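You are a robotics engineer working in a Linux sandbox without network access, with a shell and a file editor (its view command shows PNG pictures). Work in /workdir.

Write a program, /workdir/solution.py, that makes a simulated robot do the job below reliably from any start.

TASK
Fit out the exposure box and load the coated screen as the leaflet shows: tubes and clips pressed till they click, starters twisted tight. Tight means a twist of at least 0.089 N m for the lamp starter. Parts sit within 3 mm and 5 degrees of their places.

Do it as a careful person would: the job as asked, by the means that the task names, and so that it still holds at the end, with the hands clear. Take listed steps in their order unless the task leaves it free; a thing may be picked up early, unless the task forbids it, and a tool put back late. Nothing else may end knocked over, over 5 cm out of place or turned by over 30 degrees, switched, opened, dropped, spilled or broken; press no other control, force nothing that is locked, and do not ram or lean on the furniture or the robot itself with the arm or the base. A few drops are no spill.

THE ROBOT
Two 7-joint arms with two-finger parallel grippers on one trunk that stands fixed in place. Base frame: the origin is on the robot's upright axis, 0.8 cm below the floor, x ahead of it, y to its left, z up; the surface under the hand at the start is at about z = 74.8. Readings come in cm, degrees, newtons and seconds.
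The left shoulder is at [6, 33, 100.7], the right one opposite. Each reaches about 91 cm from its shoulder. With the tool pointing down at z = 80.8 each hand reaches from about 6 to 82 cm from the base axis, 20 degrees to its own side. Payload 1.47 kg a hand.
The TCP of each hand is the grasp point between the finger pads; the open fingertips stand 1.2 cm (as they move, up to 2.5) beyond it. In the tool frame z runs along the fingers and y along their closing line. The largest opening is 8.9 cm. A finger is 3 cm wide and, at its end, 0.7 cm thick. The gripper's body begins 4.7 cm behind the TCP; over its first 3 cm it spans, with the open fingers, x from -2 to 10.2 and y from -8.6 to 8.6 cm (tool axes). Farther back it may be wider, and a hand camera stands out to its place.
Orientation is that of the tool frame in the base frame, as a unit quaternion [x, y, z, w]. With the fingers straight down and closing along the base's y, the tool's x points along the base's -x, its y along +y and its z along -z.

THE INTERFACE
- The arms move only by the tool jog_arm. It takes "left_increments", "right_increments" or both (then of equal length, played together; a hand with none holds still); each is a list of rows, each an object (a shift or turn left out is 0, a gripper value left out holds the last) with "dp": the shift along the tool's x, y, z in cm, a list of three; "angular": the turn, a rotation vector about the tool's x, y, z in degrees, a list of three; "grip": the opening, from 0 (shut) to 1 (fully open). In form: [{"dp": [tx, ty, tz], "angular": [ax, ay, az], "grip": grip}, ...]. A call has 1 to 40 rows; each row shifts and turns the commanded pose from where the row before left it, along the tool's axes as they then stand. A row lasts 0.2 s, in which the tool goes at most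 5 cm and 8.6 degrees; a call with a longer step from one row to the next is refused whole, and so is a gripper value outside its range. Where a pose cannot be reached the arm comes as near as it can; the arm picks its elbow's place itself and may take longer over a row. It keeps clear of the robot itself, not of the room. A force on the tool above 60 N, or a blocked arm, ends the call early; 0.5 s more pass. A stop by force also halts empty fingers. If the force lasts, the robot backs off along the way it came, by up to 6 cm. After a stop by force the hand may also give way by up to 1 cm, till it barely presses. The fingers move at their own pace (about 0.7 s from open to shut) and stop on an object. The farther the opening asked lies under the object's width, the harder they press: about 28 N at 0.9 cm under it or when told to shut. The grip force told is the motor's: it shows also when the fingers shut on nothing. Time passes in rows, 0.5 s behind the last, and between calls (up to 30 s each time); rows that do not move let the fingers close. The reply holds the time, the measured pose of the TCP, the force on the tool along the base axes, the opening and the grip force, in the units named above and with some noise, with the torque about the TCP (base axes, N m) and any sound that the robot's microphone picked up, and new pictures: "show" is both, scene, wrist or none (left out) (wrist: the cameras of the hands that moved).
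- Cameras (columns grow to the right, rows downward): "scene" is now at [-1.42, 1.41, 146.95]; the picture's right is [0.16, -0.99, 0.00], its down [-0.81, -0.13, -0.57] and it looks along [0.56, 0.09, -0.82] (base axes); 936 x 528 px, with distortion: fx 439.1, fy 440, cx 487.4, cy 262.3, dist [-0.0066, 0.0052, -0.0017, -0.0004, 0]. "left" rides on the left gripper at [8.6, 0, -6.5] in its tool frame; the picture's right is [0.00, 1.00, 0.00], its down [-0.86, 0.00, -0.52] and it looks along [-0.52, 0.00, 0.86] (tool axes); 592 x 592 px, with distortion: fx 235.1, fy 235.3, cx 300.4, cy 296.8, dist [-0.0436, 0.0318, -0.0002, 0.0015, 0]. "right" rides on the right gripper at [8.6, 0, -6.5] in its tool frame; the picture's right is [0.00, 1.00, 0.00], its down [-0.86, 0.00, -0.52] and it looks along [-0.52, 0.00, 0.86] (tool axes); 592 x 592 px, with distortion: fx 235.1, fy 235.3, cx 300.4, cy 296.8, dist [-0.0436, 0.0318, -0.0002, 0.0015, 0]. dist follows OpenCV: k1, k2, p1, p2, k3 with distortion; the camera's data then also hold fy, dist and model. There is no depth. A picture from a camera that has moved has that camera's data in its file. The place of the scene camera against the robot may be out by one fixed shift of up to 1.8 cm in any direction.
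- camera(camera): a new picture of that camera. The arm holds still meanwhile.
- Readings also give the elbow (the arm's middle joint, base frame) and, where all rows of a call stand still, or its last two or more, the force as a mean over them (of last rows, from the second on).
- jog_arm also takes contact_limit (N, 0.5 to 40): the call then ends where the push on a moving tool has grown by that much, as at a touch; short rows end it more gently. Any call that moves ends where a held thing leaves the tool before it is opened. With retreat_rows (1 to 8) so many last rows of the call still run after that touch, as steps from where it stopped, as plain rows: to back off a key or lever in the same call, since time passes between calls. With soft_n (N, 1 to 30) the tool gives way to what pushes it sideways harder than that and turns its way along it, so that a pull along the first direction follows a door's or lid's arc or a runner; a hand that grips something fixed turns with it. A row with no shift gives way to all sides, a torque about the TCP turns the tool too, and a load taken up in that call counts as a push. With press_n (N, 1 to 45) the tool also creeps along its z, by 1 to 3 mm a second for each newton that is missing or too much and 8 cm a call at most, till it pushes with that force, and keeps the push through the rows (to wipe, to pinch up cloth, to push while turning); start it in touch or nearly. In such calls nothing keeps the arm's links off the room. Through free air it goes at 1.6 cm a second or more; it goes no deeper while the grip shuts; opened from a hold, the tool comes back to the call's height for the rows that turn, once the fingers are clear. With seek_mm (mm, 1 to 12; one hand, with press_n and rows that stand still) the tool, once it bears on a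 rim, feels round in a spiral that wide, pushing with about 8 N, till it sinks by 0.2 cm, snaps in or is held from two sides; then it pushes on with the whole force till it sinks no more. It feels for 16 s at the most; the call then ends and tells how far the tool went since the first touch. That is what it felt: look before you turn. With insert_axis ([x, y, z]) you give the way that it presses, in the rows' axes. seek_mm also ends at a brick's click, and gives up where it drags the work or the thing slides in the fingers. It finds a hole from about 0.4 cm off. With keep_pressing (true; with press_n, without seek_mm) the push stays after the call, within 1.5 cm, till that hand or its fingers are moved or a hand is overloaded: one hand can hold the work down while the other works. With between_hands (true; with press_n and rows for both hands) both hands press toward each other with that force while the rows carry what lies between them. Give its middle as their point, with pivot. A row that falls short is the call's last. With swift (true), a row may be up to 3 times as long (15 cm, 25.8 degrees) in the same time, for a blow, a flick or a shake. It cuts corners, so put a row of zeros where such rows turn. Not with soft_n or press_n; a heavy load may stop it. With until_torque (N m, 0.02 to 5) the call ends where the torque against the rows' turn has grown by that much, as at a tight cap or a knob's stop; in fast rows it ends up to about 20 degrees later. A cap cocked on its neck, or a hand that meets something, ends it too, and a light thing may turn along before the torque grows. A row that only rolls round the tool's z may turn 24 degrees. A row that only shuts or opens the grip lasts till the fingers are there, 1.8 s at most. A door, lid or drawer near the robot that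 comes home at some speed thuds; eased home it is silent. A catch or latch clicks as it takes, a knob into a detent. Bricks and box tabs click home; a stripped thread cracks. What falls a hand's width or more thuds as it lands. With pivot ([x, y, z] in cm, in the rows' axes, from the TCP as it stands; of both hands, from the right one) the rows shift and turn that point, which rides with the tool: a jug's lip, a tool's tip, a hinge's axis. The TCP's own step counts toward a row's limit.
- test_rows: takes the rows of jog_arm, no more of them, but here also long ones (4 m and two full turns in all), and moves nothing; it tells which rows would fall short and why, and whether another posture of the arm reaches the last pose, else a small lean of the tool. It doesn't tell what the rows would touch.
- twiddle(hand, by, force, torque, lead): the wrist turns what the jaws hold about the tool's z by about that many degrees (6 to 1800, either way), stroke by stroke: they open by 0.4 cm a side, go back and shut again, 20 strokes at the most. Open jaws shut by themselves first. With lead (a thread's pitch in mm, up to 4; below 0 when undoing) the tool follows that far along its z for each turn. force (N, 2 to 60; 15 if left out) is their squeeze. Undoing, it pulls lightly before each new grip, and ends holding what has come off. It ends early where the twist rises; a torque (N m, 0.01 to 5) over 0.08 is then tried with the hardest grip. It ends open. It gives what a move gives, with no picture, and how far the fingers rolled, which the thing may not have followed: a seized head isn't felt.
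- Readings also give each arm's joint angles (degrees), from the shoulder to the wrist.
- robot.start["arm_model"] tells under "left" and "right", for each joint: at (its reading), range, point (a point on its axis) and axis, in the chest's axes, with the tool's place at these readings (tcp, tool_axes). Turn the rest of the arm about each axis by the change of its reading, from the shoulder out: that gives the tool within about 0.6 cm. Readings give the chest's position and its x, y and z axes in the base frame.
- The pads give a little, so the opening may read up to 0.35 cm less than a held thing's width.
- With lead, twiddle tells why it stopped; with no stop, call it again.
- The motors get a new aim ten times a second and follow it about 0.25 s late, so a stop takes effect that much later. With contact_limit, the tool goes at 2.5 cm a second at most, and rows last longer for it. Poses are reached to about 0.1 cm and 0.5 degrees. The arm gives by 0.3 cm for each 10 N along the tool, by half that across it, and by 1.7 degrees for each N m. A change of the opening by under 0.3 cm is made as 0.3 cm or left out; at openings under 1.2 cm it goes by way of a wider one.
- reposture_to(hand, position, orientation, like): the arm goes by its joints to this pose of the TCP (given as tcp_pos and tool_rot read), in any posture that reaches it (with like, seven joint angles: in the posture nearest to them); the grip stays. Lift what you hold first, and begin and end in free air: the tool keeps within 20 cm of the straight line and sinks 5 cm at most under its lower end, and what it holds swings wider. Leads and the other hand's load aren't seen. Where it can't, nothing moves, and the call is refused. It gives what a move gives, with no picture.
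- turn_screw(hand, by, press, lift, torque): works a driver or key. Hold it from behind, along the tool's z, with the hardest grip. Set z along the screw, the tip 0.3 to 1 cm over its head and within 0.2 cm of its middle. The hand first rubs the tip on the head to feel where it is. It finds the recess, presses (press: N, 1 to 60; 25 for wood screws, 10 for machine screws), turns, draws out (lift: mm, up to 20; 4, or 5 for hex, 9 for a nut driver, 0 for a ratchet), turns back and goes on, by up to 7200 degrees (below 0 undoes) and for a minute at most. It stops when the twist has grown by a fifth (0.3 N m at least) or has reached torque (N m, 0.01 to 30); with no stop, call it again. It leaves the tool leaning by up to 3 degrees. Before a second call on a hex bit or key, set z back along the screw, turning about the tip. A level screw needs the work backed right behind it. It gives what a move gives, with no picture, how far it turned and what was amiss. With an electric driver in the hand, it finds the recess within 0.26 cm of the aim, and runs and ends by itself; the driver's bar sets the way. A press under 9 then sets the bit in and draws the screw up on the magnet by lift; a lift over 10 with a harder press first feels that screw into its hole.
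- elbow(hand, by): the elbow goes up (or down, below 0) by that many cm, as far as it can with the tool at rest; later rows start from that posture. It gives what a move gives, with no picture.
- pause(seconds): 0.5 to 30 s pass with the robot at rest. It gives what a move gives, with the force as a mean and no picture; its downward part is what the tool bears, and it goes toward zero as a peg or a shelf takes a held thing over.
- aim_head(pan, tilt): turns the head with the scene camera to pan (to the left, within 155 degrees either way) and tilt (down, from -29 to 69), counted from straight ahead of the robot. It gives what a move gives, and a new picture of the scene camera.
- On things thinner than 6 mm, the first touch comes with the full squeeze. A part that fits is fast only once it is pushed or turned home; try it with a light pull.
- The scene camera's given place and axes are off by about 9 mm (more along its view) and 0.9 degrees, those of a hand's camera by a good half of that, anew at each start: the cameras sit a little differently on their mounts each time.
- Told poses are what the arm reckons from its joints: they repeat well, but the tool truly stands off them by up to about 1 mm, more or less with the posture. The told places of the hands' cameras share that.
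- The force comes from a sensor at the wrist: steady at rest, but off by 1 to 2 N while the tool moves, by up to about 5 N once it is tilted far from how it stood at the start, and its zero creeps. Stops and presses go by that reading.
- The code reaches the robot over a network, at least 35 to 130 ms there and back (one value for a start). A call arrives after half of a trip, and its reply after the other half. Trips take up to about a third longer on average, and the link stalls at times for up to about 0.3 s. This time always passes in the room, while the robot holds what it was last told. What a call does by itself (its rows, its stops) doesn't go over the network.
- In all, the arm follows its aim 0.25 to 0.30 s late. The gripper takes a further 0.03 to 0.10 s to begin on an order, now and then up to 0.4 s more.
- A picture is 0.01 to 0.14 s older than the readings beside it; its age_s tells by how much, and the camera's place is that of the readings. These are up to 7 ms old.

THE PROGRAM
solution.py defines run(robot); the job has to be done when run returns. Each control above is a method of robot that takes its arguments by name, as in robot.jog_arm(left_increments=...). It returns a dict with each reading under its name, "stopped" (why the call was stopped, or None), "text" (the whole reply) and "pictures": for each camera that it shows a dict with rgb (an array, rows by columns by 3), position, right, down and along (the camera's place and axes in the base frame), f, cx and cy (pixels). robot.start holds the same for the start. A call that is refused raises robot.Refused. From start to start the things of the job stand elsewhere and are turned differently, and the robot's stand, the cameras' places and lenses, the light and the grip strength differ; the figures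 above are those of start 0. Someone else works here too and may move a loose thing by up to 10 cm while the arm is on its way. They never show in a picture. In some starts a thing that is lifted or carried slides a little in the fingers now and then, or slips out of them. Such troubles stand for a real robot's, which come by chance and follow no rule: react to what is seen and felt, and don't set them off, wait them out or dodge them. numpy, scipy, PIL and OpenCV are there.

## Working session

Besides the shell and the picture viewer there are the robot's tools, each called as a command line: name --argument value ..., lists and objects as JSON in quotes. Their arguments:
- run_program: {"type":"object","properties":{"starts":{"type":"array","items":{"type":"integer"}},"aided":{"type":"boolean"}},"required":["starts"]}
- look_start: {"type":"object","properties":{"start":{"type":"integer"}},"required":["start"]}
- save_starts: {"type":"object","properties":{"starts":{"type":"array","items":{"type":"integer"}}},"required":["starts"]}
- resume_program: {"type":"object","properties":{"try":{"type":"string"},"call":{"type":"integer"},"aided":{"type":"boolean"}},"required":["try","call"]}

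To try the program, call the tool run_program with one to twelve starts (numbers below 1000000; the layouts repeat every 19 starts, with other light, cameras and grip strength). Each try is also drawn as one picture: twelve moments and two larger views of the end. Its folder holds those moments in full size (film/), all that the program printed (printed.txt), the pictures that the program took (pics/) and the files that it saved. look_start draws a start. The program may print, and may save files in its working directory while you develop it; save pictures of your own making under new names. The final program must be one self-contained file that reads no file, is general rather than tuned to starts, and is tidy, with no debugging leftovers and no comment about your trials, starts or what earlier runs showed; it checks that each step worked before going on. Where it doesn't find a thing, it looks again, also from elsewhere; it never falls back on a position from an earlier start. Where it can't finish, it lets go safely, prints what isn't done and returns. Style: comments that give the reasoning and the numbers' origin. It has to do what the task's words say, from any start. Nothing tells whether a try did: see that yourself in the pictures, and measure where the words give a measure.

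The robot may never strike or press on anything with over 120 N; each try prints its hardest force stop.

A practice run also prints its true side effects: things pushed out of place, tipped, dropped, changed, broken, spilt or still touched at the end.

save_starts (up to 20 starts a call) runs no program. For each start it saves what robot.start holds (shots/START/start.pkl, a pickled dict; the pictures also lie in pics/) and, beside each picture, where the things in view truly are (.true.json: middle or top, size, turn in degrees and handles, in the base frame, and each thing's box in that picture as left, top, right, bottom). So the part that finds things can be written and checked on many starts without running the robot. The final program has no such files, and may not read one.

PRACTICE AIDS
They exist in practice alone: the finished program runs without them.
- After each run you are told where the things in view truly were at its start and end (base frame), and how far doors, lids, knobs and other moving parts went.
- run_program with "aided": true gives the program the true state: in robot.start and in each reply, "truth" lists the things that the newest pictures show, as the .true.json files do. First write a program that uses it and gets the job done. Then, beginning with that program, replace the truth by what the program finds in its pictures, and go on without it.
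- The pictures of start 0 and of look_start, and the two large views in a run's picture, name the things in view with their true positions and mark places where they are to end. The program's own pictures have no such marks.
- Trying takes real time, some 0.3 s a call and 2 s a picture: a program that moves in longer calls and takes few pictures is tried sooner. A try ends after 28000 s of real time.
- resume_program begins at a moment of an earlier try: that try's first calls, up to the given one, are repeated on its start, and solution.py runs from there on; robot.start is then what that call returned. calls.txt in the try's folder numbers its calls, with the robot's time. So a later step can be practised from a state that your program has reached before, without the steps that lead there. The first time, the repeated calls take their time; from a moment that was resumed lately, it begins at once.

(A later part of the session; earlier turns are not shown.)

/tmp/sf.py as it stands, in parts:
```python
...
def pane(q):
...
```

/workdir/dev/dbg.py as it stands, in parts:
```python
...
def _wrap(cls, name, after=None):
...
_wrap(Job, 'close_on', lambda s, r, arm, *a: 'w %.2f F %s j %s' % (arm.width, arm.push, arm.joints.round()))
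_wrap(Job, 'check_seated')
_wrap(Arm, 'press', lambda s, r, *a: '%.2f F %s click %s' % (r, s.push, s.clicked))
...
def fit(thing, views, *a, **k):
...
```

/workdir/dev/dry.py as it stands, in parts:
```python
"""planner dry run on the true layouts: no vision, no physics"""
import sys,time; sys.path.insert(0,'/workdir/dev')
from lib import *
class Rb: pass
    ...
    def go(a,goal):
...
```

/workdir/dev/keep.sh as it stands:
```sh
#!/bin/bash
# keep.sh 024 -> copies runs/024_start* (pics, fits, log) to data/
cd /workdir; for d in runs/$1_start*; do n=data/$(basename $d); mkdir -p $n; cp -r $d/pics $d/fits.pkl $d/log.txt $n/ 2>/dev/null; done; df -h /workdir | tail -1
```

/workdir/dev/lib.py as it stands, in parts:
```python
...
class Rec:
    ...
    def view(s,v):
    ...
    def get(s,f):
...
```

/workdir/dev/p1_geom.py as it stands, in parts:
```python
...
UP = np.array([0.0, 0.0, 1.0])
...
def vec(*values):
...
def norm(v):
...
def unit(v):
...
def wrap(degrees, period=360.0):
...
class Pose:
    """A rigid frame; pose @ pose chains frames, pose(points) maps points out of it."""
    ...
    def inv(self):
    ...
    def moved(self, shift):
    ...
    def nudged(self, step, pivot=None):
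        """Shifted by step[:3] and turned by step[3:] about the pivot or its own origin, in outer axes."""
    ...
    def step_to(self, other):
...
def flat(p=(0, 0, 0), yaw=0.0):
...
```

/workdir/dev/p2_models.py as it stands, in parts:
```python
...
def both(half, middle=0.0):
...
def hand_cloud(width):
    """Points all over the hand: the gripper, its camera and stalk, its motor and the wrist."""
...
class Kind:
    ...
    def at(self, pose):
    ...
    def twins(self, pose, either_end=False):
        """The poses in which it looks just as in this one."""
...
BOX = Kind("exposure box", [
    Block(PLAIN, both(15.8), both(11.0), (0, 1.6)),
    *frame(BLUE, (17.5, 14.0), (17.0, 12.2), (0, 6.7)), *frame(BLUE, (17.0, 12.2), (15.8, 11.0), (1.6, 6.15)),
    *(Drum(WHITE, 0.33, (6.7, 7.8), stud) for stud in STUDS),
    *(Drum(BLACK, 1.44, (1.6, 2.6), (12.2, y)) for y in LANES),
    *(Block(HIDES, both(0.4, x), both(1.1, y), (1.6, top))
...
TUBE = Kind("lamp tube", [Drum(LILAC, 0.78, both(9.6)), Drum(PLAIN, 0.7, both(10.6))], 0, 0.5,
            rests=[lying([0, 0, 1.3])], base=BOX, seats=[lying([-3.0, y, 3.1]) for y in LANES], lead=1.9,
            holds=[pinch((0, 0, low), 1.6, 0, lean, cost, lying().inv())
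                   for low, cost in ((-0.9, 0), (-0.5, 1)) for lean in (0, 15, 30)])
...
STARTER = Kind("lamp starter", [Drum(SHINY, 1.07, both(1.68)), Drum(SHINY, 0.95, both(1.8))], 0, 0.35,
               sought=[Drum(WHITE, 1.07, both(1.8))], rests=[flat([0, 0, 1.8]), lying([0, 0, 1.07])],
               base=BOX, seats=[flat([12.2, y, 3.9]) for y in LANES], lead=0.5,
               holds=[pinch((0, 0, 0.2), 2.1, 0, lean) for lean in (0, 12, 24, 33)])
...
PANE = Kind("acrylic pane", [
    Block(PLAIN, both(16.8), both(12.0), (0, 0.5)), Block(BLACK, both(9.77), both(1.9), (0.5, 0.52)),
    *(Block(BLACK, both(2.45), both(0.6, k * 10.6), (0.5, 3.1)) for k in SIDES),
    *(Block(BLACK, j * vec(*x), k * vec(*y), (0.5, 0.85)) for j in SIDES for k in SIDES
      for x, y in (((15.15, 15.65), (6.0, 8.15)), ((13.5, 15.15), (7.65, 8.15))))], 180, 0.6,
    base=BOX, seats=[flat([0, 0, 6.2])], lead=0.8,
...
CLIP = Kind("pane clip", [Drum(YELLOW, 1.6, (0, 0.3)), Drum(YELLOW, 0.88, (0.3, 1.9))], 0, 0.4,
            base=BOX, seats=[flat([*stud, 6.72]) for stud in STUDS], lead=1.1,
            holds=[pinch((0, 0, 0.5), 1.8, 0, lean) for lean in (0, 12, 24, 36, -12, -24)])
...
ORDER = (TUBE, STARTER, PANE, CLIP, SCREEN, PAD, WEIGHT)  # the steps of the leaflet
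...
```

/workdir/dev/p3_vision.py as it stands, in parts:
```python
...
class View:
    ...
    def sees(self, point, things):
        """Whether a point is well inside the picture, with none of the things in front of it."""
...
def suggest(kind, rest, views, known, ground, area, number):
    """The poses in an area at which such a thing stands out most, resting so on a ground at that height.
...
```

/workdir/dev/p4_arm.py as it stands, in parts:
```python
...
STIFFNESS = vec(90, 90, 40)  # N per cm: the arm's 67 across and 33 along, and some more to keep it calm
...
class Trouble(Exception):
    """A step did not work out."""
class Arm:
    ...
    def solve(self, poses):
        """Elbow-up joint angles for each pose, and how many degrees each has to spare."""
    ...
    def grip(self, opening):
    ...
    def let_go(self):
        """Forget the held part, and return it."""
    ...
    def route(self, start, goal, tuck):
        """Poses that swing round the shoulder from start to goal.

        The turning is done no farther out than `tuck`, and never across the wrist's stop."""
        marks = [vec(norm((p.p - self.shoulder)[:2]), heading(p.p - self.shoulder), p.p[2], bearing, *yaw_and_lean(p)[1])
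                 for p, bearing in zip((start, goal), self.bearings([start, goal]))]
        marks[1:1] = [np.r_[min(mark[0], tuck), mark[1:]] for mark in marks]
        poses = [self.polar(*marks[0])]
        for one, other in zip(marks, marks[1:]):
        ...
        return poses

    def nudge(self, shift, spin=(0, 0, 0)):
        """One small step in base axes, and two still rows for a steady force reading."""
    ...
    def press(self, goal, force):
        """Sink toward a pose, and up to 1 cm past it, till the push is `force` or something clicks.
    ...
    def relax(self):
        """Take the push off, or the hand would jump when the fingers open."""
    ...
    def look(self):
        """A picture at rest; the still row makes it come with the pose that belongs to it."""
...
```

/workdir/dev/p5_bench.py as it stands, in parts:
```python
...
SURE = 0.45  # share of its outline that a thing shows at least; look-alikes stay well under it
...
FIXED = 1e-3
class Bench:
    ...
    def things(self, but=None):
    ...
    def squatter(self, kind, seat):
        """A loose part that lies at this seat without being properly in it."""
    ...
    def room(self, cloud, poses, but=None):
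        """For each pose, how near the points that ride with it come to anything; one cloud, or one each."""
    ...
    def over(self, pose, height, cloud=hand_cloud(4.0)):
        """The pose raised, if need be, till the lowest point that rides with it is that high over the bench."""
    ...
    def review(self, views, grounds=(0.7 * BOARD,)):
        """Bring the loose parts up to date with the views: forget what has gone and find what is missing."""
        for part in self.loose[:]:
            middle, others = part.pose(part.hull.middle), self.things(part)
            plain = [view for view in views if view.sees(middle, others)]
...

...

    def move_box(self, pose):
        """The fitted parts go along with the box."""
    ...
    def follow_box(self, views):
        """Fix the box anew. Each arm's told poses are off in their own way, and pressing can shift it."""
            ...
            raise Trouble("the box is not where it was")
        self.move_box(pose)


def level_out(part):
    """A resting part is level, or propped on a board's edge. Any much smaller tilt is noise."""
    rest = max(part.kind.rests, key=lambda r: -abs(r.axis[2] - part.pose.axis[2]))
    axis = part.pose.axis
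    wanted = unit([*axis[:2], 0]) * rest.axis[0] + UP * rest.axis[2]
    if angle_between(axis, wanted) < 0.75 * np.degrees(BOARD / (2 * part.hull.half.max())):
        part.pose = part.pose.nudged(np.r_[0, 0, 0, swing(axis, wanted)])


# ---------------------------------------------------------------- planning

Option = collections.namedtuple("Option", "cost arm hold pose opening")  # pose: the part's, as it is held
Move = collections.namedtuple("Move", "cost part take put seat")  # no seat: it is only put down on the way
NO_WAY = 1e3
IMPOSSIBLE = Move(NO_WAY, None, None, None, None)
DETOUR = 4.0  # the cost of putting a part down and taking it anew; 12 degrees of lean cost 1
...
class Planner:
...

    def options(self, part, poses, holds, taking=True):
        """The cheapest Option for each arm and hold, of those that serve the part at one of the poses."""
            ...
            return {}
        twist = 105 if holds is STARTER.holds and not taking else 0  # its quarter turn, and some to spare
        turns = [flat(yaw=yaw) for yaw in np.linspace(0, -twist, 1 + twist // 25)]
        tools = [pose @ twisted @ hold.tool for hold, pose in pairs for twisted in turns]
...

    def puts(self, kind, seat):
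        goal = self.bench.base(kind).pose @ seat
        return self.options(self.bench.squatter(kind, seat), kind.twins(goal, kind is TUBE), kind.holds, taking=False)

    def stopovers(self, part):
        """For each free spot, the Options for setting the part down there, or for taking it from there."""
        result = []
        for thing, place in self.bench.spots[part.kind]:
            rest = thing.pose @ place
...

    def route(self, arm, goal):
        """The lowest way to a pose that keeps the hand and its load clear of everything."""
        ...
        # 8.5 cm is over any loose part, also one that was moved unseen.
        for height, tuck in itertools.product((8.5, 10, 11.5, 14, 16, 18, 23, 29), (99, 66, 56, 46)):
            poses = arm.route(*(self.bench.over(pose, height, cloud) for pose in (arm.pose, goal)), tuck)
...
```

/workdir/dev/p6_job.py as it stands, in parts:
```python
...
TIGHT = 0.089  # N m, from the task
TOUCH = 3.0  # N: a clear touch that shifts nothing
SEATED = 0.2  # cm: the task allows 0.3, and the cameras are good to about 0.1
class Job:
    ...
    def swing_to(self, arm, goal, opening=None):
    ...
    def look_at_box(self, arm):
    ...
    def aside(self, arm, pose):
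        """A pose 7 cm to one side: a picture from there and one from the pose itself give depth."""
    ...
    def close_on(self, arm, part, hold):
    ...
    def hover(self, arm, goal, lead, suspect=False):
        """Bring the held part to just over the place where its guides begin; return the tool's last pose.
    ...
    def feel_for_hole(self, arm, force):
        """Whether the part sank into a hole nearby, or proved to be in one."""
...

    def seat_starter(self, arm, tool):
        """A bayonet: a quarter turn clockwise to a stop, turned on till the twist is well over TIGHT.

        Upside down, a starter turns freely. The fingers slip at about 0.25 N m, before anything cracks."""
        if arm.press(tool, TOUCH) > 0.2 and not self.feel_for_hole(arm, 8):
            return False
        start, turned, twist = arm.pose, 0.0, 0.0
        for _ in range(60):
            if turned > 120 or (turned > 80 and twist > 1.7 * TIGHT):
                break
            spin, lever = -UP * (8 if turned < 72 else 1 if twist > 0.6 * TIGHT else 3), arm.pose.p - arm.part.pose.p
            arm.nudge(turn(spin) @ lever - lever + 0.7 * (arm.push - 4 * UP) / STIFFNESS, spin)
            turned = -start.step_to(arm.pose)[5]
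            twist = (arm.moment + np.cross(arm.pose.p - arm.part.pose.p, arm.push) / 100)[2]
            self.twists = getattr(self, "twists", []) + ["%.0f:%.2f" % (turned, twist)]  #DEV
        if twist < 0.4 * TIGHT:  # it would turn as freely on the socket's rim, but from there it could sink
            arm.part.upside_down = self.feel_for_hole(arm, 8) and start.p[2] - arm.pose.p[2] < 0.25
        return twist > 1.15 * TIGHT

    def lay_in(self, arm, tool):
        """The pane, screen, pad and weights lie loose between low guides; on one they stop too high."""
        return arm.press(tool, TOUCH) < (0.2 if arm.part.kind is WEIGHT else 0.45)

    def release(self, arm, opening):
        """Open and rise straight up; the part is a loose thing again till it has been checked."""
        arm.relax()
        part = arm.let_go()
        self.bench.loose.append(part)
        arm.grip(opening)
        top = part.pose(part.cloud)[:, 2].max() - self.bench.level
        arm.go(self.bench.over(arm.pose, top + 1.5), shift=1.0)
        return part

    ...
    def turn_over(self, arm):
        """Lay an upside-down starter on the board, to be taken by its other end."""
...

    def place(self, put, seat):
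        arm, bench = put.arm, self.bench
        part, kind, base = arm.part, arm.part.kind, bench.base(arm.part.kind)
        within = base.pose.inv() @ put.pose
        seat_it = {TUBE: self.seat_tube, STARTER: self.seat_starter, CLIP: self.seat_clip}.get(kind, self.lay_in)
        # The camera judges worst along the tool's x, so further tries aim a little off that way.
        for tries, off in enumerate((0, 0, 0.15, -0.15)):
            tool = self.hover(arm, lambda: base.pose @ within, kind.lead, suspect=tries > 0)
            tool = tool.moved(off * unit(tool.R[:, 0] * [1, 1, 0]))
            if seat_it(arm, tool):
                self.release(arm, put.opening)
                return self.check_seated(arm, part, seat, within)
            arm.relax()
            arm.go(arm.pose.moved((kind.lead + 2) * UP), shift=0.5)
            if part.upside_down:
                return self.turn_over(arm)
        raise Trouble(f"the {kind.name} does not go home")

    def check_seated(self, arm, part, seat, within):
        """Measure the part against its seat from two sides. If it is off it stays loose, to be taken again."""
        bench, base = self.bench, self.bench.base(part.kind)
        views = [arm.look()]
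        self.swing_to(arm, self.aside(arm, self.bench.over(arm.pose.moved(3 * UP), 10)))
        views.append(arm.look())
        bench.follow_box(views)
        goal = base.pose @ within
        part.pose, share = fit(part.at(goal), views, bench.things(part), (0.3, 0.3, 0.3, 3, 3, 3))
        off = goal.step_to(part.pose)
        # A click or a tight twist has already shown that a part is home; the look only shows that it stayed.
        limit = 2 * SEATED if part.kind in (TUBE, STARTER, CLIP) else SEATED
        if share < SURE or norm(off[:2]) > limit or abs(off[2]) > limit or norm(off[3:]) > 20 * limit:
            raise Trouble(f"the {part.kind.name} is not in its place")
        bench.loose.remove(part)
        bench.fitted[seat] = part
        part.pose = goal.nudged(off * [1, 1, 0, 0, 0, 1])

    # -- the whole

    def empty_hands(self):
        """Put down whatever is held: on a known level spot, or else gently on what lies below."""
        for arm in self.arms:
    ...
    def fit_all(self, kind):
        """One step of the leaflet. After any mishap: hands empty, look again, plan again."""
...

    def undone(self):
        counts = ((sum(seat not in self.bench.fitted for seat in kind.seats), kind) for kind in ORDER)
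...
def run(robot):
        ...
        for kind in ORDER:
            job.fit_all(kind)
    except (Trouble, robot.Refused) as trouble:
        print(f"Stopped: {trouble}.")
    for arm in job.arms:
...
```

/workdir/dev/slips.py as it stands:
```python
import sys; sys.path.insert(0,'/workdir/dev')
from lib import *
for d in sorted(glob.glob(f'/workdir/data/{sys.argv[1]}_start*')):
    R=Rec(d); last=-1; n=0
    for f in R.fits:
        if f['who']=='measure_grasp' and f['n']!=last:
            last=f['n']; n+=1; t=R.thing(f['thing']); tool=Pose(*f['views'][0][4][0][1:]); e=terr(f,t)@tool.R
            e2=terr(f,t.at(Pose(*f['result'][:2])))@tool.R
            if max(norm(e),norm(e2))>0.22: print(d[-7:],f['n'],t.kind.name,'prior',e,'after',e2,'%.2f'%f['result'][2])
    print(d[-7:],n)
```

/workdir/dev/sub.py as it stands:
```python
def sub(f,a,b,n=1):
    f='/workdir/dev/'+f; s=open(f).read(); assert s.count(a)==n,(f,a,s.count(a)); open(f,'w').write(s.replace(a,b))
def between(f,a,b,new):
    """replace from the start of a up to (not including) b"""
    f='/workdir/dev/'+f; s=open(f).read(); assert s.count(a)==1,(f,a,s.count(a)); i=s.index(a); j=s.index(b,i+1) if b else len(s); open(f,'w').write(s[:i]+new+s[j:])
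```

```bash
cd /workdir && cat > /tmp/e5.py <<'EOF'
import sys; sys.path.insert(0,'/workdir/dev')
from sub import *
sub('p4_arm.py','''        The turning is done no farther out than `tuck`, and never across the wrist's stop."""''','''        The turning is done no farther out than `tuck`, and never across the wrist's stop. A hand that
        leant out to reach far leans less as it comes in, or its wrist would lock straight."""''')
sub('p4_arm.py','''        marks[1:1] = [np.r_[min(mark[0], tuck), mark[1:]] for mark in marks]''','''        marks[1:1] = [mark * min(tuck / mark[0], 1) ** vec(1, 0, 0, 0, 2, 2) for mark in marks]''')
sub('p5_bench.py','(99, 66, 56, 46)','(99, 72, 64, 55, 46)')
sub('p5_bench.py','def options(self, part, poses, holds, taking=True):','def options(self, part, poses, holds, taking=True, twist=0):')
sub('p5_bench.py','''        twist = 105 if holds is STARTER.holds and not taking else 0  # its quarter turn, and some to spare
''','')
between('p5_bench.py','    def puts(self','    def stopovers(','''    def puts(self, kind, seat):
        goals = kind.twins(self.bench.base(kind).pose @ seat, kind is TUBE)
        puts = {}
        for twist in (105, 50) if kind is STARTER else (0,):  # a good quarter turn, if need be in two strokes
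            puts = puts or self.options(self.bench.squatter(kind, seat), goals, kind.holds, False, twist)
        return puts

''')
sub('p5_bench.py','''        for part in self.loose[:]:
            middle''','''        self.recover_box([view for view in views if view.sees(self.box.pose.p, [])])
        for part in self.loose[:]:
            middle''')
sub('p5_bench.py','''        self.move_box(pose)


''','''        self.move_box(pose)

    def recover_box(self, views):
        """If someone has moved the box, find it again; they move things by 10 cm at the most."""
        box, sigma = self.box, (1, 1, FIXED, FIXED, FIXED, 3)
        riders = list(self.fitted.values())
        if len(views) < 2 or fit(box, views, self.things(), sigma, riders=riders)[1] > SURE:
            return
        before = box.pose
        for guess in suggest(BOX, Pose(), views, [], self.level, [both(32, middle) for middle in before.p[:2]], 4):
            self.move_box(flat(guess.p, before.yaw + wrap(guess.yaw - before.yaw, 180)))
            pose, share = fit(box, views, self.things(), sigma, (14, 9, 6, 3, 2, 2), riders=riders)
            if share > SURE:
                return self.move_box(pose)
        self.move_box(before)


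''')
between('p6_job.py','    def seat_starter(','    def lay_in(','''    def seat_starter(self, arm, tool):
        """A bayonet: a quarter turn clockwise to a stop, turned on till the twist is well over TIGHT.

        Upside down, a starter turns freely."""
        if arm.press(tool, TOUCH) > 0.2 and not self.feel_for_hole(arm, 8):
            return False
        part, start, turned, twist = arm.part, arm.pose, 0.0, 0.0
        for _ in range(60):
            if turned > 120 or (turned > 80 and twist > 1.7 * TIGHT):
                break
            spin = vec(0, 0, 0, 0, 0, -8 if turned < 72 else -1 if twist > 0.6 * TIGHT else -3)
            if start.step_to(arm.pose)[5] < -40 and not self.planner.allows(arm, arm.pose.nudged(spin, part.pose.p)):
                self.wind_back(arm, start)
            before, step = arm.pose, arm.pose.step_to(arm.pose.nudged(spin, part.pose.p))
            arm.nudge(step[:3] + 0.7 * (arm.push - 4 * UP) / STIFFNESS, step[3:])
            turned -= before.step_to(arm.pose)[5]
            twist = (arm.moment + np.cross(arm.pose.p - part.pose.p, arm.push) / 100)[2]
            self.twists = getattr(self, "twists", []) + ["%.0f:%.2f" % (turned, twist)]  #DEV
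        if twist < 0.4 * TIGHT:  # it would turn as freely on the socket's rim, but from there it could sink
            part.upside_down = self.feel_for_hole(arm, 8) and start.p[2] - arm.pose.p[2] < 0.25
        return twist > 1.15 * TIGHT

    def wind_back(self, arm, start):
        """Take a new grip on a half-turned starter, with the hand as it was at the start."""
        arm.relax()
        back, part = arm.pose.step_to(start)[5], arm.let_go()
        arm.grip(arm.hold.width + 0.6)
        arm.go(*(arm.pose.nudged(vec(0, 0, 0, 0, 0, back * k / 12), part.pose.p) for k in range(1, 13)))
        part.pose = part.pose.nudged(vec(0, 0, 0, 0, 0, back))
        self.close_on(arm, part, arm.hold)

''')
between('p6_job.py','    def place(','    # -- the whole','''    def place(self, put, seat):
        arm, bench = put.arm, self.bench
        part, kind, base = arm.part, arm.part.kind, bench.base(arm.part.kind)
        within = base.pose.inv() @ put.pose
        fasten = {TUBE: self.seat_tube, STARTER: self.seat_starter, CLIP: self.seat_clip}.get(kind)
        # The camera judges worst along the tool's x, so further tries aim a little off that way.
        for tries, off in enumerate((0, 0, 0.15, -0.15)):
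            tool = self.hover(arm, lambda: base.pose @ within, kind.lead, suspect=tries > 0)
            tool = tool.moved(off * unit(tool.R[:, 0] * [1, 1, 0]))
            if (fasten or self.lay_in)(arm, tool) or not self.lift_out(arm, fasten):
                break
            if part.upside_down:
                return self.turn_over(arm)
        else:
            raise Trouble(f"the {kind.name} does not go home")
        self.release(arm, put.opening)
        part.pose = base.pose @ within
        if not fasten:  # the others have told by a click or by their twist that they are home
            self.check_laid(arm, part, within)
        bench.loose.remove(part)
        bench.fitted[seat] = part

    def lift_out(self, arm, may_be_fast):
        """Lift the part for another try. If it stands a light pull it is home after all, and stays."""
        arm.relax()
        for _ in range(5 if may_be_fast else 0):
            arm.nudge(0.13 * UP + arm.push * [1, 1, 0] / STIFFNESS)
            if arm.push[2] < -4:
                arm.nudge(arm.push / STIFFNESS)
                return False
        arm.go(arm.pose.moved((arm.part.kind.lead + 2) * UP), shift=0.5)
        return True

    def check_laid(self, arm, part, within):
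        """Measure the part against its seat from two sides. If it is off it stays loose, to be taken again."""
        views = [arm.look()]
        self.swing_to(arm, self.aside(arm, self.bench.over(arm.pose.moved(6 * UP), 10)))
        views.append(arm.look())
        self.bench.follow_box(views)
        if not self.bench.lies_at(part, self.bench.base(part.kind).pose @ within, views, SEATED):
            raise Trouble(f"the {part.kind.name} is not in its place")

''')
sub('p5_bench.py','''    def move_box(self''','''    def lies_at(self, part, goal, views, limit):
        """Measure a part, and tell whether it is within `limit` cm of a pose, and 15 degrees for each cm."""
        pose, share = fit(part.at(goal), views, self.things(part), (0.3, 0.3, 0.2, 2, 2, 2))
        off = goal.step_to(pose)
        there = share > SURE and max(norm(off[:2]), abs(off[2]), norm(off[3:]) / 15) < limit
        part.pose = goal.nudged(off * [1, 1, 0, 0, 0, 1]) if there else pose
        return there

    def move_box(self''')
sub('p6_job.py','''    def undone(self):''','''    def inspect(self):
        """A last look from three sides at all that is not under the pane."""
        bench = self.bench
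        views = self.look_at_box(min(self.arms, key=lambda arm: norm(arm.shoulder - bench.box.pose.p)))
        bench.follow_box(views)
        for seat, part in list(bench.fitted.items()):
            if ORDER.index(part.kind) > ORDER.index(PANE) and not bench.lies_at(part, part.pose, views, 0.3):
                bench.loose.append(bench.fitted.pop(seat))

    def undone(self):''')
sub('p6_job.py','''            job.fit_all(kind)
''','''            job.fit_all(kind)
        job.inspect()
''')
sub('dbg.py',"_wrap(Job, 'check_seated')","_wrap(Job, 'check_laid'); _wrap(Job, 'inspect'); _wrap(Job, 'wind_back'); _wrap(Job, 'lift_out', lambda s, r, *a: r)")
EOF
python3 /tmp/e5.py; export OMP_NUM_THREADS=1 OPENBLAS_NUM_THREADS=1; (python3 dev/dry.py 4 & python3 dev/dry.py 9; wait); dev/build.sh dev/dbg.py
```

```text
4 [3, 3] st Rx0/24:3 R12/12:4 R24/24:7  16s
9 [3, 3] st L:1 R:1 Rx:1  17s
1763 solution.py
```

```bash
cd /workdir && python3 - <<'EOF'
import sys; sys.path.insert(0,'/workdir/dev')
from sub import *
sub('p5_bench.py','''    def route(self, arm, goal):''','''    def allows(self, arm, pose):
        return arm.solve([pose])[1][0] > -9 and self.bench.room(hand_cloud(arm.hold.width), [pose])[0] > 0.08

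    def route(self, arm, goal):''')
EOF
dev/build.sh dev/dbg.py
```

```text
1766 solution.py
```

run_program --starts '[20,23,25,27,28,29,31,33]' --aided true

```text
start 20: the program ran to its end; ended at 1363 s after 776 calls; force stops 0; side effects: none; picture: runs/025_start20/film.png
truly, at the start (base frame, cm): exposure box middle [48.7, 20.7, 77.2], turned -91.0 degrees; acrylic pane middle [43.5, 61.4, 75.4], turned -91.0 degrees; coated screen middle [75.7, 64.3, 74.9], turned 64.0 degrees; pressure pad middle [71.3, -18.8, 76.6], turned 77.0 degrees; steel weight middle [67.8, 1.5, 76.7], turned 98.0 degrees; steel weight middle [55.5, -10.9, 77.0], turned 155.0 degrees; lamp tube middle [33.3, -13.9, 75.1], turned -91.0 degrees; lamp tube middle [38.0, -14.0, 75.1], turned -91.0 degrees; lamp tube middle [42.7, -14.1, 75.1], turned -91.0 degrees; lamp starter middle [49.0, -2.8, 75.7], turned 89.0 degrees; lamp starter middle [48.8, -8.2, 75.7], turned 89.0 degrees; lamp starter middle [47.1, -11.5, 74.9], turned 80.0 degrees; pane clip middle [41.0, 0.3, 74.7], turned 119.0 degrees; pane clip middle [48.4, -25.8, 74.8], turned 89.0 degrees; pane clip middle [59.0, -19.7, 74.8], turned -143.0 degrees; pane clip middle [59.9, -29.7, 74.5], turned 162.0 degrees
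truly, at the end (base frame, cm): exposure box middle [48.7, 20.7, 77.2], turned -91.0 degrees; acrylic pane middle [48.8, 20.6, 81.0], turned 89.0 degrees; coated screen middle [43.5, 61.5, 75.0], turned -137.0 degrees; pressure pad middle [71.3, -18.8, 76.6], turned 77.0 degrees; steel weight middle [67.8, 1.5, 76.7], turned 98.0 degrees; steel weight middle [55.5, -10.9, 77.0], turned 155.0 degrees; lamp tube middle [48.8, 23.7, 76.4], turned -91.0 degrees; lamp tube middle [55.0, 23.6, 76.4], turned -91.0 degrees; lamp tube middle [42.6, 23.9, 76.4], turned -92.0 degrees; lamp starter middle [42.2, 8.7, 77.1], turned 57.0 degrees; lamp starter middle [48.4, 8.5, 77.1], turned 102.0 degrees; lamp starter middle [54.6, 8.4, 77.1], turned -10.0 degrees; pane clip middle [62.0, 31.4, 80.9], turned 29.0 degrees; pane clip middle [35.8, 32.0, 80.9], turned 43.0 degrees; pane clip middle [35.3, 10.0, 80.9], turned -99.0 degrees; pane clip middle [61.5, 9.4, 80.9], turned -53.0 degrees
not where it was
coated screen: the box is not where it was
coated screen: there is no free way for the arm
coated screen: no hand can take a coated screen to its place
  s = (x.conj() * x).real
  sqnorm = x.dot(x)
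solution.py:73: RuntimeWarning: overflow encountered in matmul
  return (np.asarray(points, float) - self.p) @ self.R
  r = _umath_linalg.det(a, signature=signature)
solution.py:64: RuntimeWarning: overflow encountered in matmul
  return Pose(self(other.p), self.R @ other.R)
solution.py:67: RuntimeWarning: overflow encountered in matmul
  return np.asarray(points, float) @ self.R.T + self.p
solution.py:73: RuntimeWarning: invalid value encountered in matmul
  return (np.asarray(points, float) - self.p) @ self.R
solution.py:67: RuntimeWarning: invalid value encountered in matmul
  return np.asarray(points, float) @ self.R.T + self.p
solution.py:535: RuntimeWarning: invalid value encountered in matmul
  points, tangent = thing.pose(local), tangent @ thing.pose.R.T
solution.py:27: RuntimeWarning: invalid value encountered in divide
  return v / np.maximum(np.linalg.norm(v, axis=-1, keepdims=True), 1e-12)
solution.py:67: RuntimeWarning: invalid value encountered in add
  return np.asarray(points, float) @ self.R.T + self.p
                                             ~~~~~~~~~~~~~~~~~~^^^^^^
  File "solution.py", line 84, in step_to
    return np.r_[other.p - self.p, turn_of(other.R @ self.R.T)]
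                                   ~~~~~~~^^^^^^^^^^^^^^^^^^^^
  File "solution.py", line 44, in turn_of
    return Rotation.from_matrix(R).as_rotvec(degrees=True)
           ~~~~~~~~~~~~~~~~~~~~^^^
  File "scipy/spatial/transform/_rotation.pyx", line 1143, in scipy.spatial.transform._rotation.Rotation.from_matrix
ValueError: Non-positive determinant (left-handed or null coordinate frame) in rotation matrix 0: [[ 3.57e+282 -2.46e+283 -1.40e+286]
 [-2.46e+283  1.69e+284  9.63e+286]
 [-1.40e+286  9.63e+286  5.47e+289]].

calls 776 pics 116 time 1363 cpu 101

start 23: the program ran to its end; ended at 1455 s after 848 calls; force stops 0; side effects: none; picture: runs/025_start23/film.png
truly, at the start (base frame, cm): exposure box middle [62.3, -2.3, 78.7], turned -12.0 degrees; acrylic pane middle [62.4, 35.8, 76.9], turned -99.0 degrees; coated screen middle [85.1, 32.1, 76.5], turned -99.0 degrees; pressure pad middle [71.5, -41.7, 78.2], turned -130.0 degrees; steel weight middle [61.3, -27.5, 78.5], turned 76.0 degrees; steel weight middle [59.3, -35.3, 78.5], turned 76.0 degrees; lamp tube middle [37.7, -32.5, 76.7], turned -104.0 degrees; lamp tube middle [42.3, -33.6, 76.7], turned -104.0 degrees; lamp tube middle [46.9, -34.7, 76.7], turned -104.0 degrees; lamp starter middle [55.5, -21.1, 76.2], turned 80.0 degrees; lamp starter middle [54.2, -30.3, 77.2], turned 76.0 degrees; lamp starter middle [52.9, -35.5, 77.2], turned 76.0 degrees; pane clip middle [41.7, -18.6, 76.2], turned -63.0 degrees; pane clip middle [51.9, -48.7, 76.3], turned -94.0 degrees; pane clip middle [57.8, -42.8, 76.3], turned 76.0 degrees; pane clip middle [58.5, -60.7, 75.7], turned 40.0 degrees
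truly, at the end (base frame, cm): exposure box middle [62.2, -2.3, 78.7], turned -12.0 degrees; acrylic pane middle [62.2, -2.3, 82.5], turned 168.0 degrees; coated screen middle [62.2, -2.3, 82.6], turned 168.0 degrees; pressure pad middle [71.8, -41.7, 78.2], turned -130.0 degrees; steel weight middle [61.3, -27.5, 78.5], turned 76.0 degrees; steel weight middle [59.3, -35.3, 78.5], turned 76.0 degrees; lamp tube middle [58.0, -7.7, 77.9], turned 168.0 degrees; lamp tube middle [59.3, -1.7, 77.9], turned 168.0 degrees; pane clip middle [75.7, 8.3, 82.4], turned -5.0 degrees; pane clip middle [70.3, -17.4, 82.4], turned -59.0 degrees; pane clip middle [54.2, 12.8, 82.4], turned 138.0 degrees; pane clip middle [48.8, -12.8, 82.4], turned 86.0 degrees; lamp board middle [53.9, -36.5, 75.6], turned -104.0 degrees
pane clip: the pane clip is not where it was
pressure pad: the box is not where it was
pressure pad: the box is not where it was
pressure pad: the box is not where it was
pressure pad: the box is not where it was
pressure pad: the box is not where it was
pressure pad: the box is not where it was
pressure pad: the box is not where it was
Stopped: cannot fit every pressure pad.
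Not fitted: 1 x pressure pad, 2 x steel weight
calls 848 pics 119 time 1455 cpu 86

start 25: the program ran to its end; ended at 1763 s after 1028 calls; force stops 0; side effects: none; picture: runs/025_start25/film.png
truly, at the start (base frame, cm): exposure box middle [54.8, 21.5, 78.8], turned -93.0 degrees; acrylic pane middle [51.7, 62.2, 77.1], turned 85.0 degrees; coated screen middle [82.8, 67.4, 76.6], turned 57.0 degrees; pressure pad middle [77.9, -20.8, 78.3], turned -50.0 degrees; steel weight middle [62.0, -3.9, 78.7], turned 84.0 degrees; steel weight middle [61.2, -11.8, 78.7], turned 84.0 degrees; lamp tube middle [39.5, -12.2, 76.8], turned -96.0 degrees; lamp tube middle [44.1, -12.7, 76.8], turned -96.0 degrees; lamp tube middle [48.8, -13.1, 76.8], turned -96.0 degrees; lamp starter middle [55.9, -2.3, 77.3], turned 84.0 degrees; lamp starter middle [57.0, -6.6, 76.6], turned 79.0 degrees; lamp starter middle [56.5, -10.9, 76.6], turned 93.0 degrees; pane clip middle [54.6, -17.3, 76.5], turned 45.0 degrees; pane clip middle [47.1, -27.6, 76.4], turned -58.0 degrees; pane clip middle [60.8, -19.5, 76.5], turned 84.0 degrees; pane clip middle [57.4, -34.4, 75.9], turned -96.0 degrees
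truly, at the end (base frame, cm): exposure box middle [54.6, 21.7, 78.8], turned -94.0 degrees; acrylic pane middle [54.5, 21.6, 82.7], turned -94.0 degrees; coated screen middle [54.4, 21.7, 82.7], turned 86.0 degrees; pressure pad middle [51.7, 62.2, 78.3], turned 130.0 degrees; steel weight middle [62.0, -3.9, 78.7], turned 84.0 degrees; steel weight middle [61.2, -11.8, 78.7], turned 84.0 degrees; lamp tube middle [48.7, 25.1, 78.1], turned -94.0 degrees; lamp starter middle [59.9, 9.0, 78.8], turned 50.0 degrees; lamp starter middle [47.5, 9.9, 78.8], turned 5.0 degrees; pane clip middle [42.4, 33.6, 82.6], turned 85.0 degrees; pane clip middle [68.5, 31.7, 82.6], turned 5.0 degrees; pane clip middle [66.9, 9.7, 82.6], turned 170.0 degrees; pane clip middle [40.7, 11.7, 82.6], turned -41.0 degrees
lamp starter: the lamp starter is not where it was
pressure pad: the box is not where it was
pressure pad: the box is not where it was
pressure pad: the box is not where it was
pressure pad: the box is not where it was
pressure pad: the box is not where it was
pressure pad: the box is not where it was
pressure pad: the box is not where it was
Stopped: cannot fit every pressure pad.
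Not fitted: 1 x pressure pad, 2 x steel weight
calls 1028 pics 140 time 1763 cpu 114

start 27: the program ran to its end; ended at 1259 s after 712 calls; force stops 0; side effects: none; picture: runs/025_start27/film.png
truly, at the start (base frame, cm): exposure box middle [50.6, 17.7, 78.8], turned -92.0 degrees; acrylic pane middle [46.4, 55.2, 77.1], turned -93.0 degrees; coated screen middle [74.1, 55.6, 76.6], turned -62.0 degrees; pressure pad middle [76.7, -21.7, 78.1], turned -109.0 degrees; steel weight middle [63.7, -10.1, 78.7], turned 130.0 degrees; steel weight middle [58.5, -16.6, 78.7], turned 86.0 degrees; lamp tube middle [36.7, -17.4, 76.8], turned -94.0 degrees; lamp tube middle [41.4, -17.7, 76.8], turned -94.0 degrees; lamp tube middle [46.1, -18.1, 76.8], turned -94.0 degrees; lamp starter middle [41.9, -4.0, 76.6], turned 16.0 degrees; lamp starter middle [52.6, -12.5, 77.3], turned 86.0 degrees; lamp starter middle [52.1, -17.9, 77.3], turned 86.0 degrees; pane clip middle [51.7, -23.8, 76.5], turned 86.0 degrees; pane clip middle [51.3, -32.1, 76.5], turned -51.0 degrees; pane clip middle [63.3, -24.5, 76.5], turned 41.0 degrees; pane clip middle [57.4, -32.7, 76.5], turned 123.0 degrees
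truly, at the end (base frame, cm): exposure box middle [50.6, 17.6, 78.8], turned -92.0 degrees; acrylic pane middle [50.6, 17.6, 82.7], turned 88.0 degrees; coated screen middle [50.7, 17.6, 82.7], turned 88.0 degrees; pressure pad middle [76.7, -21.7, 78.1], turned -109.0 degrees; steel weight middle [63.7, -10.1, 78.7], turned 130.0 degrees; steel weight middle [58.5, -16.6, 78.7], turned 86.0 degrees; lamp tube middle [44.5, 20.9, 78.0], turned -92.0 degrees; lamp tube middle [56.9, 20.4, 78.0], turned -92.0 degrees; lamp starter middle [50.1, 5.5, 78.7], turned 7.0 degrees; lamp starter middle [43.9, 5.7, 78.7], turned 54.0 degrees; lamp starter middle [56.3, 5.2, 78.7], turned 68.0 degrees; pane clip middle [64.1, 28.2, 82.6], turned 128.0 degrees; pane clip middle [37.1, 7.1, 82.6], turned 3.0 degrees; pane clip middle [37.9, 29.1, 82.6], turned 36.0 degrees; pane clip middle [63.3, 6.2, 82.6], turned 79.0 degrees; exposure leaflet middle [88.2, 15.0, 88.2], turned -92.0 degrees
acrylic pane: the acrylic pane is not in its place
pane clip: the pane clip is not where it was
coated screen: the box is not where it was
coated screen: the box is not where it was
coated screen: the box is not where it was
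coated screen: no hand can take a coated screen to its place
coated screen: no hand can take a coated screen to its place
                                                               ~~~~~~~~~~~~~~~~~~^^^^^^
  File "solution.py", line 84, in step_to
    return np.r_[other.p - self.p, turn_of(other.R @ self.R.T)]
                                   ~~~~~~~^^^^^^^^^^^^^^^^^^^^
  File "solution.py", line 44, in turn_of
    return Rotation.from_matrix(R).as_rotvec(degrees=True)
           ~~~~~~~~~~~~~~~~~~~~^^^
  File "scipy/spatial/transform/_rotation.pyx", line 1143, in scipy.spatial.transform._rotation.Rotation.from_matrix
ValueError: Non-positive determinant (left-handed or null coordinate frame) in rotation matrix 0: [[7.32e+05 1.84e+05 1.84e+09]
 [1.84e+05 4.64e+04 4.62e+08]
 [1.84e+09 4.62e+08 4.60e+12]].

calls 712 pics 109 time 1259 cpu 87

start 28: the program ran to its end; ended at 1415 s after 799 calls; force stops 0; side effects: none; picture: runs/025_start28/film.png
truly, at the start (base frame, cm): exposure box middle [49.8, 25.2, 77.3], turned -75.0 degrees; acrylic pane middle [34.3, 64.1, 75.5], turned -76.0 degrees; coated screen middle [60.9, 75.9, 75.1], turned -40.0 degrees; pressure pad middle [81.8, -3.1, 76.6], turned -23.0 degrees; steel weight middle [60.7, 2.3, 77.1], turned 101.0 degrees; steel weight middle [61.0, -4.2, 77.1], turned -170.0 degrees; lamp tube middle [41.4, -12.1, 75.3], turned -79.0 degrees; lamp tube middle [46.0, -11.2, 75.3], turned -79.0 degrees; lamp tube middle [50.6, -10.3, 75.3], turned -79.0 degrees; lamp starter middle [54.4, 2.1, 75.8], turned 101.0 degrees; lamp starter middle [53.0, -3.7, 75.1], turned 12.0 degrees; lamp starter middle [56.4, -8.5, 75.8], turned 101.0 degrees; pane clip middle [57.5, -14.3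, 74.9], turned 101.0 degrees; pane clip middle [50.0, -25.6, 74.7], turned -154.0 degrees; pane clip middle [65.0, -12.3, 74.9], turned 34.0 degrees; pane clip middle [66.9, -27.8, 74.3], turned -44.0 degrees
truly, at the end (base frame, cm): exposure box middle [49.7, 25.2, 77.3], turned -75.0 degrees; acrylic pane middle [49.7, 25.2, 81.1], turned 105.0 degrees; coated screen middle [60.9, 75.9, 75.1], turned -40.0 degrees; pressure pad middle [81.8, -3.1, 76.6], turned -23.0 degrees; steel weight middle [60.6, 2.3, 77.1], turned 101.0 degrees; steel weight middle [60.9, -4.2, 77.1], turned -170.0 degrees; lamp tube middle [55.0, 29.7, 76.5], turned -75.0 degrees; lamp tube middle [49.0, 28.1, 76.5], turned -75.0 degrees; lamp tube middle [43.0, 26.5, 76.5], turned -75.0 degrees; lamp starter middle [52.9, 13.4, 77.2], turned 73.0 degrees; lamp starter middle [58.9, 15.0, 77.2], turned 66.0 degrees; lamp starter middle [46.9, 11.8, 77.2], turned 85.0 degrees; pane clip middle [65.2, 18.0, 81.1], turned 101.0 degrees; pane clip middle [43.2, 33.5, 81.0], turned -162.0 degrees; pane clip middle [34.2, 32.5, 81.1], turned 112.0 degrees; pane clip middle [39.9, 11.2, 81.1], turned 17.0 degrees
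lamp starter: the lamp starter is not where it was
pane clip: the box is not where it was
pane clip: no hand can take a pane clip to its place
pane clip: no hand can take a pane clip to its place
                                                      ~~~~~~~~~~~~~~~~~~^^^^^^
  File "solution.py", line 84, in step_to
    return np.r_[other.p - self.p, turn_of(other.R @ self.R.T)]
                                   ~~~~~~~^^^^^^^^^^^^^^^^^^^^
  File "solution.py", line 44, in turn_of
    return Rotation.from_matrix(R).as_rotvec(degrees=True)
           ~~~~~~~~~~~~~~~~~~~~^^^
  File "scipy/spatial/transform/_rotation.pyx", line 1143, in scipy.spatial.transform._rotation.Rotation.from_matrix
ValueError: Non-positive determinant (left-handed or null coordinate frame) in rotation matrix 0: [[ 1.40e+13 -3.48e+14  4.46e+09]
 [-3.48e+14  8.60e+15 -1.10e+11]
 [ 4.46e+09 -1.10e+11  4.02e+10]].

calls 799 pics 95 time 1414 cpu 90

start 29: the program ran to its end; ended at 3934 s after 2535 calls; force stops 2, the hardest at 70 N; side effects: none; picture: runs/025_start29/film.png
truly, at the start (base frame, cm): exposure box middle [51.5, 25.8, 78.7], turned -83.0 degrees; acrylic pane middle [40.5, 65.8, 76.9], turned -87.0 degrees; coated screen middle [71.7, 68.6, 76.5], turned -169.0 degrees; pressure pad middle [72.7, -8.7, 78.2], turned -87.0 degrees; steel weight middle [62.2, 1.3, 78.5], turned 93.0 degrees; steel weight middle [62.6, -6.7, 78.5], turned 93.0 degrees; lamp tube middle [41.1, -10.3, 76.7], turned -87.0 degrees; lamp tube middle [45.8, -10.1, 76.7], turned -87.0 degrees; lamp tube middle [50.5, -9.8, 76.7], turned -87.0 degrees; lamp starter middle [58.0, 6.3, 76.1], turned -156.0 degrees; lamp starter middle [56.9, -3.7, 76.4], turned 101.0 degrees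; lamp starter middle [56.5, -8.8, 77.2], turned 93.0 degrees; pane clip middle [57.3, -15.7, 76.3], turned -50.0 degrees; pane clip middle [60.3, -23.3, 76.3], turned 171.0 degrees; pane clip middle [63.3, -14.4, 76.3], turned 93.0 degrees; pane clip middle [71.4, -31.8, 75.7], turned 154.0 degrees
truly, at the end (base frame, cm): exposure box middle [51.2, 25.9, 78.7], turned -83.0 degrees; acrylic pane middle [51.2, 25.8, 82.5], turned 97.0 degrees; coated screen middle [71.7, 68.6, 76.5], turned -169.0 degrees; pressure pad middle [72.7, -8.7, 78.2], turned -87.0 degrees; steel weight middle [62.2, 1.3, 78.5], turned 93.0 degrees; steel weight middle [62.6, -6.7, 78.5], turned 93.0 degrees; lamp tube middle [44.7, 28.0, 77.9], turned -82.0 degrees; lamp tube middle [50.8, 28.8, 77.9], turned -82.0 degrees; lamp tube middle [57.0, 29.6, 77.9], turned -82.0 degrees; lamp starter middle [46.7, 13.0, 78.6], turned -89.0 degrees; lamp starter middle [52.8, 13.8, 78.6], turned -35.0 degrees; lamp starter middle [59.0, 14.6, 78.6], turned 71.0 degrees; pane clip middle [44.6, 76.4, 76.3], turned 26.0 degrees; pane clip middle [60.2, -23.3, 76.3], turned 171.0 degrees; pane clip middle [63.3, -14.4, 76.3], turned 93.0 degrees; pane clip middle [39.7, 13.2, 82.5], turned -153.0 degrees
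lamp starter: the lamp starter is not where it was
lamp starter: the lamp starter is not where it was
lamp starter: no lamp starter is to be seen
lamp starter: the lamp starter is not where it was
acrylic pane: the acrylic pane is not where it was
pane clip: the box is not where it was
pane clip: the box is not where it was
pane clip: the box is not where it was
pane clip: the box is not where it was
pane clip: the box is not where it was
pane clip: the pane clip does not go home
pane clip: the pane clip does not go home
pane clip: the pane clip does not go home
pane clip: the pane clip does not go home
pane clip: the pane clip does not go home
pane clip: the pane clip does not go home
pane clip: the pane clip does not go home
pane clip: the pane clip does not go home
Stopped: cannot fit every pane clip.
Not fitted: 3 x pane clip, 1 x coated screen, 1 x pressure pad, 2 x steel weight
calls 2535 pics 263 time 3934 cpu 176

start 31: the program ran to its end; ended at 13 s after 5 calls; force stops 0; side effects: none; picture: runs/025_start31/film.png
truly, at the start (base frame, cm): exposure box middle [55.0, 1.0, 78.5], turned 171.0 degrees; acrylic pane middle [51.3, 47.0, 76.7], turned -98.0 degrees; coated screen middle [82.5, 39.3, 76.3], turned 165.0 degrees; pressure pad middle [66.7, -39.1, 77.9], turned 65.0 degrees; steel weight middle [53.2, -19.8, 78.3], turned 80.0 degrees; steel weight middle [51.9, -27.7, 78.3], turned 80.0 degrees; lamp tube middle [30.1, -26.5, 76.5], turned -100.0 degrees; lamp tube middle [34.8, -27.3, 76.5], turned -100.0 degrees; lamp tube middle [39.4, -28.1, 76.5], turned -100.0 degrees; lamp starter middle [47.3, -17.8, 77.0], turned 80.0 degrees; lamp starter middle [46.4, -23.1, 77.0], turned 80.0 degrees; lamp starter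 middle [45.5, -28.4, 77.0], turned 80.0 degrees; pane clip middle [44.5, -34.2, 76.1], turned 80.0 degrees; pane clip middle [43.4, -40.4, 76.1], turned 80.0 degrees; pane clip middle [55.1, -35.0, 76.1], turned -80.0 degrees; pane clip middle [53.3, -44.4, 76.1], turned -15.0 degrees
truly, at the end (base frame, cm): exposure box middle [55.0, 1.0, 78.5], turned 171.0 degrees; acrylic pane middle [51.3, 47.0, 76.7], turned -98.0 degrees; coated screen middle [82.5, 39.3, 76.3], turned 165.0 degrees; pressure pad middle [66.7, -39.1, 77.9], turned 65.0 degrees; steel weight middle [53.2, -19.8, 78.3], turned 80.0 degrees; steel weight middle [51.9, -27.7, 78.3], turned 80.0 degrees; lamp tube middle [30.1, -26.5, 76.5], turned -100.0 degrees; lamp tube middle [34.8, -27.3, 76.5], turned -100.0 degrees; lamp tube middle [39.4, -28.1, 76.5], turned -100.0 degrees; lamp starter middle [47.3, -17.8, 77.0], turned 80.0 degrees; lamp starter middle [46.4, -23.1, 77.0], turned 80.0 degrees; lamp starter middle [45.5, -28.4, 77.0], turned 80.0 degrees; pane clip middle [44.5, -34.2, 76.1], turned 80.0 degrees; pane clip middle [43.4, -40.4, 76.1], turned 80.0 degrees; pane clip middle [55.1, -35.0, 76.1], turned -80.0 degrees; pane clip middle [53.3, -44.4, 76.1], turned -15.0 degrees
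Stopped: the exposure box is not to be seen.
Not fitted: 3 x lamp tube, 3 x lamp starter, 1 x acrylic pane, 4 x pane clip, 1 x coated screen, 1 x pressure pad, 2 x steel weight
calls 5 pics 3 time 13 cpu 3

start 33: the program ran to its end; ended at 1172 s after 690 calls; force stops 0; side effects: none; picture: runs/025_start33/film.png
truly, at the start (base frame, cm): exposure box middle [57.6, 32.6, 78.4], turned -84.0 degrees; acrylic pane middle [44.7, 72.0, 76.6], turned -87.0 degrees; coated screen middle [75.4, 78.4, 76.2], turned -13.0 degrees; pressure pad middle [83.9, 0.1, 77.8], turned 180.0 degrees; steel weight middle [65.3, 8.8, 78.2], turned 94.0 degrees; steel weight middle [65.8, 0.8, 78.2], turned 94.0 degrees; lamp tube middle [44.4, -3.1, 76.4], turned -86.0 degrees; lamp tube middle [49.1, -2.8, 76.4], turned -86.0 degrees; lamp tube middle [53.8, -2.5, 76.4], turned -86.0 degrees; lamp starter middle [59.1, 9.4, 76.9], turned 94.0 degrees; lamp starter middle [59.4, 4.0, 76.9], turned 94.0 degrees; lamp starter middle [59.7, -1.4, 76.9], turned 94.0 degrees; pane clip middle [60.1, -7.3, 76.0], turned 94.0 degrees; pane clip middle [57.6, -17.0, 75.9], turned 151.0 degrees; pane clip middle [66.6, -6.9, 76.0], turned 94.0 degrees; pane clip middle [68.2, -12.3, 76.0], turned 151.0 degrees
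truly, at the end (base frame, cm): exposure box middle [57.5, 32.6, 78.4], turned -84.0 degrees; acrylic pane middle [57.4, 32.6, 82.2], turned 96.0 degrees; coated screen middle [57.3, 32.6, 82.3], turned -84.0 degrees; pressure pad middle [57.3, 32.7, 84.1], turned 96.0 degrees; steel weight middle [65.3, 8.8, 78.2], turned 94.0 degrees; steel weight middle [65.8, 0.8, 78.2], turned 94.0 degrees; lamp tube middle [63.3, 36.2, 77.6], turned -84.0 degrees; lamp tube middle [51.0, 35.0, 77.6], turned -84.0 degrees; lamp starter middle [64.8, 21.1, 78.3], turned 54.0 degrees; lamp starter middle [52.5, 19.8, 78.3], turned 54.0 degrees; pane clip middle [71.6, 22.9, 82.2], turned 113.0 degrees; pane clip middle [43.3, 42.2, 82.2], turned 145.0 degrees; pane clip middle [45.5, 20.3, 82.2], turned -174.0 degrees; lamp board middle [61.0, -2.0, 75.3], turned -86.0 degrees; exposure leaflet middle [95.0, 34.1, 87.8], turned -90.0 degrees
steel weight: the steel weight is not where it was
steel weight: the steel weight is not where it was
steel weight: the steel weight is not where it was
steel weight: no hand can take a steel weight to its place
                                                               ~~~~~~~~~~~~~~~~~~^^^^^^
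  File "solution.py", line 84, in step_to
    return np.r_[other.p - self.p, turn_of(other.R @ self.R.T)]
                                   ~~~~~~~^^^^^^^^^^^^^^^^^^^^
  File "solution.py", line 44, in turn_of
    return Rotation.from_matrix(R).as_rotvec(degrees=True)
           ~~~~~~~~~~~~~~~~~~~~^^^
  File "scipy/spatial/transform/_rotation.pyx", line 1143, in scipy.spatial.transform._rotation.Rotation.from_matrix
ValueError: Non-positive determinant (left-handed or null coordinate frame) in rotation matrix 0: [[1.15e+06 2.66e+06 1.34e+11]
 [2.66e+06 6.17e+06 3.12e+11]
 [1.34e+11 3.12e+11 1.58e+16]].

calls 690 pics 109 time 1172 cpu 100
```

```bash
cd /workdir; dev/keep.sh 025
```

```text
/dev/vda        252G  3.8G   78G   5% /
```

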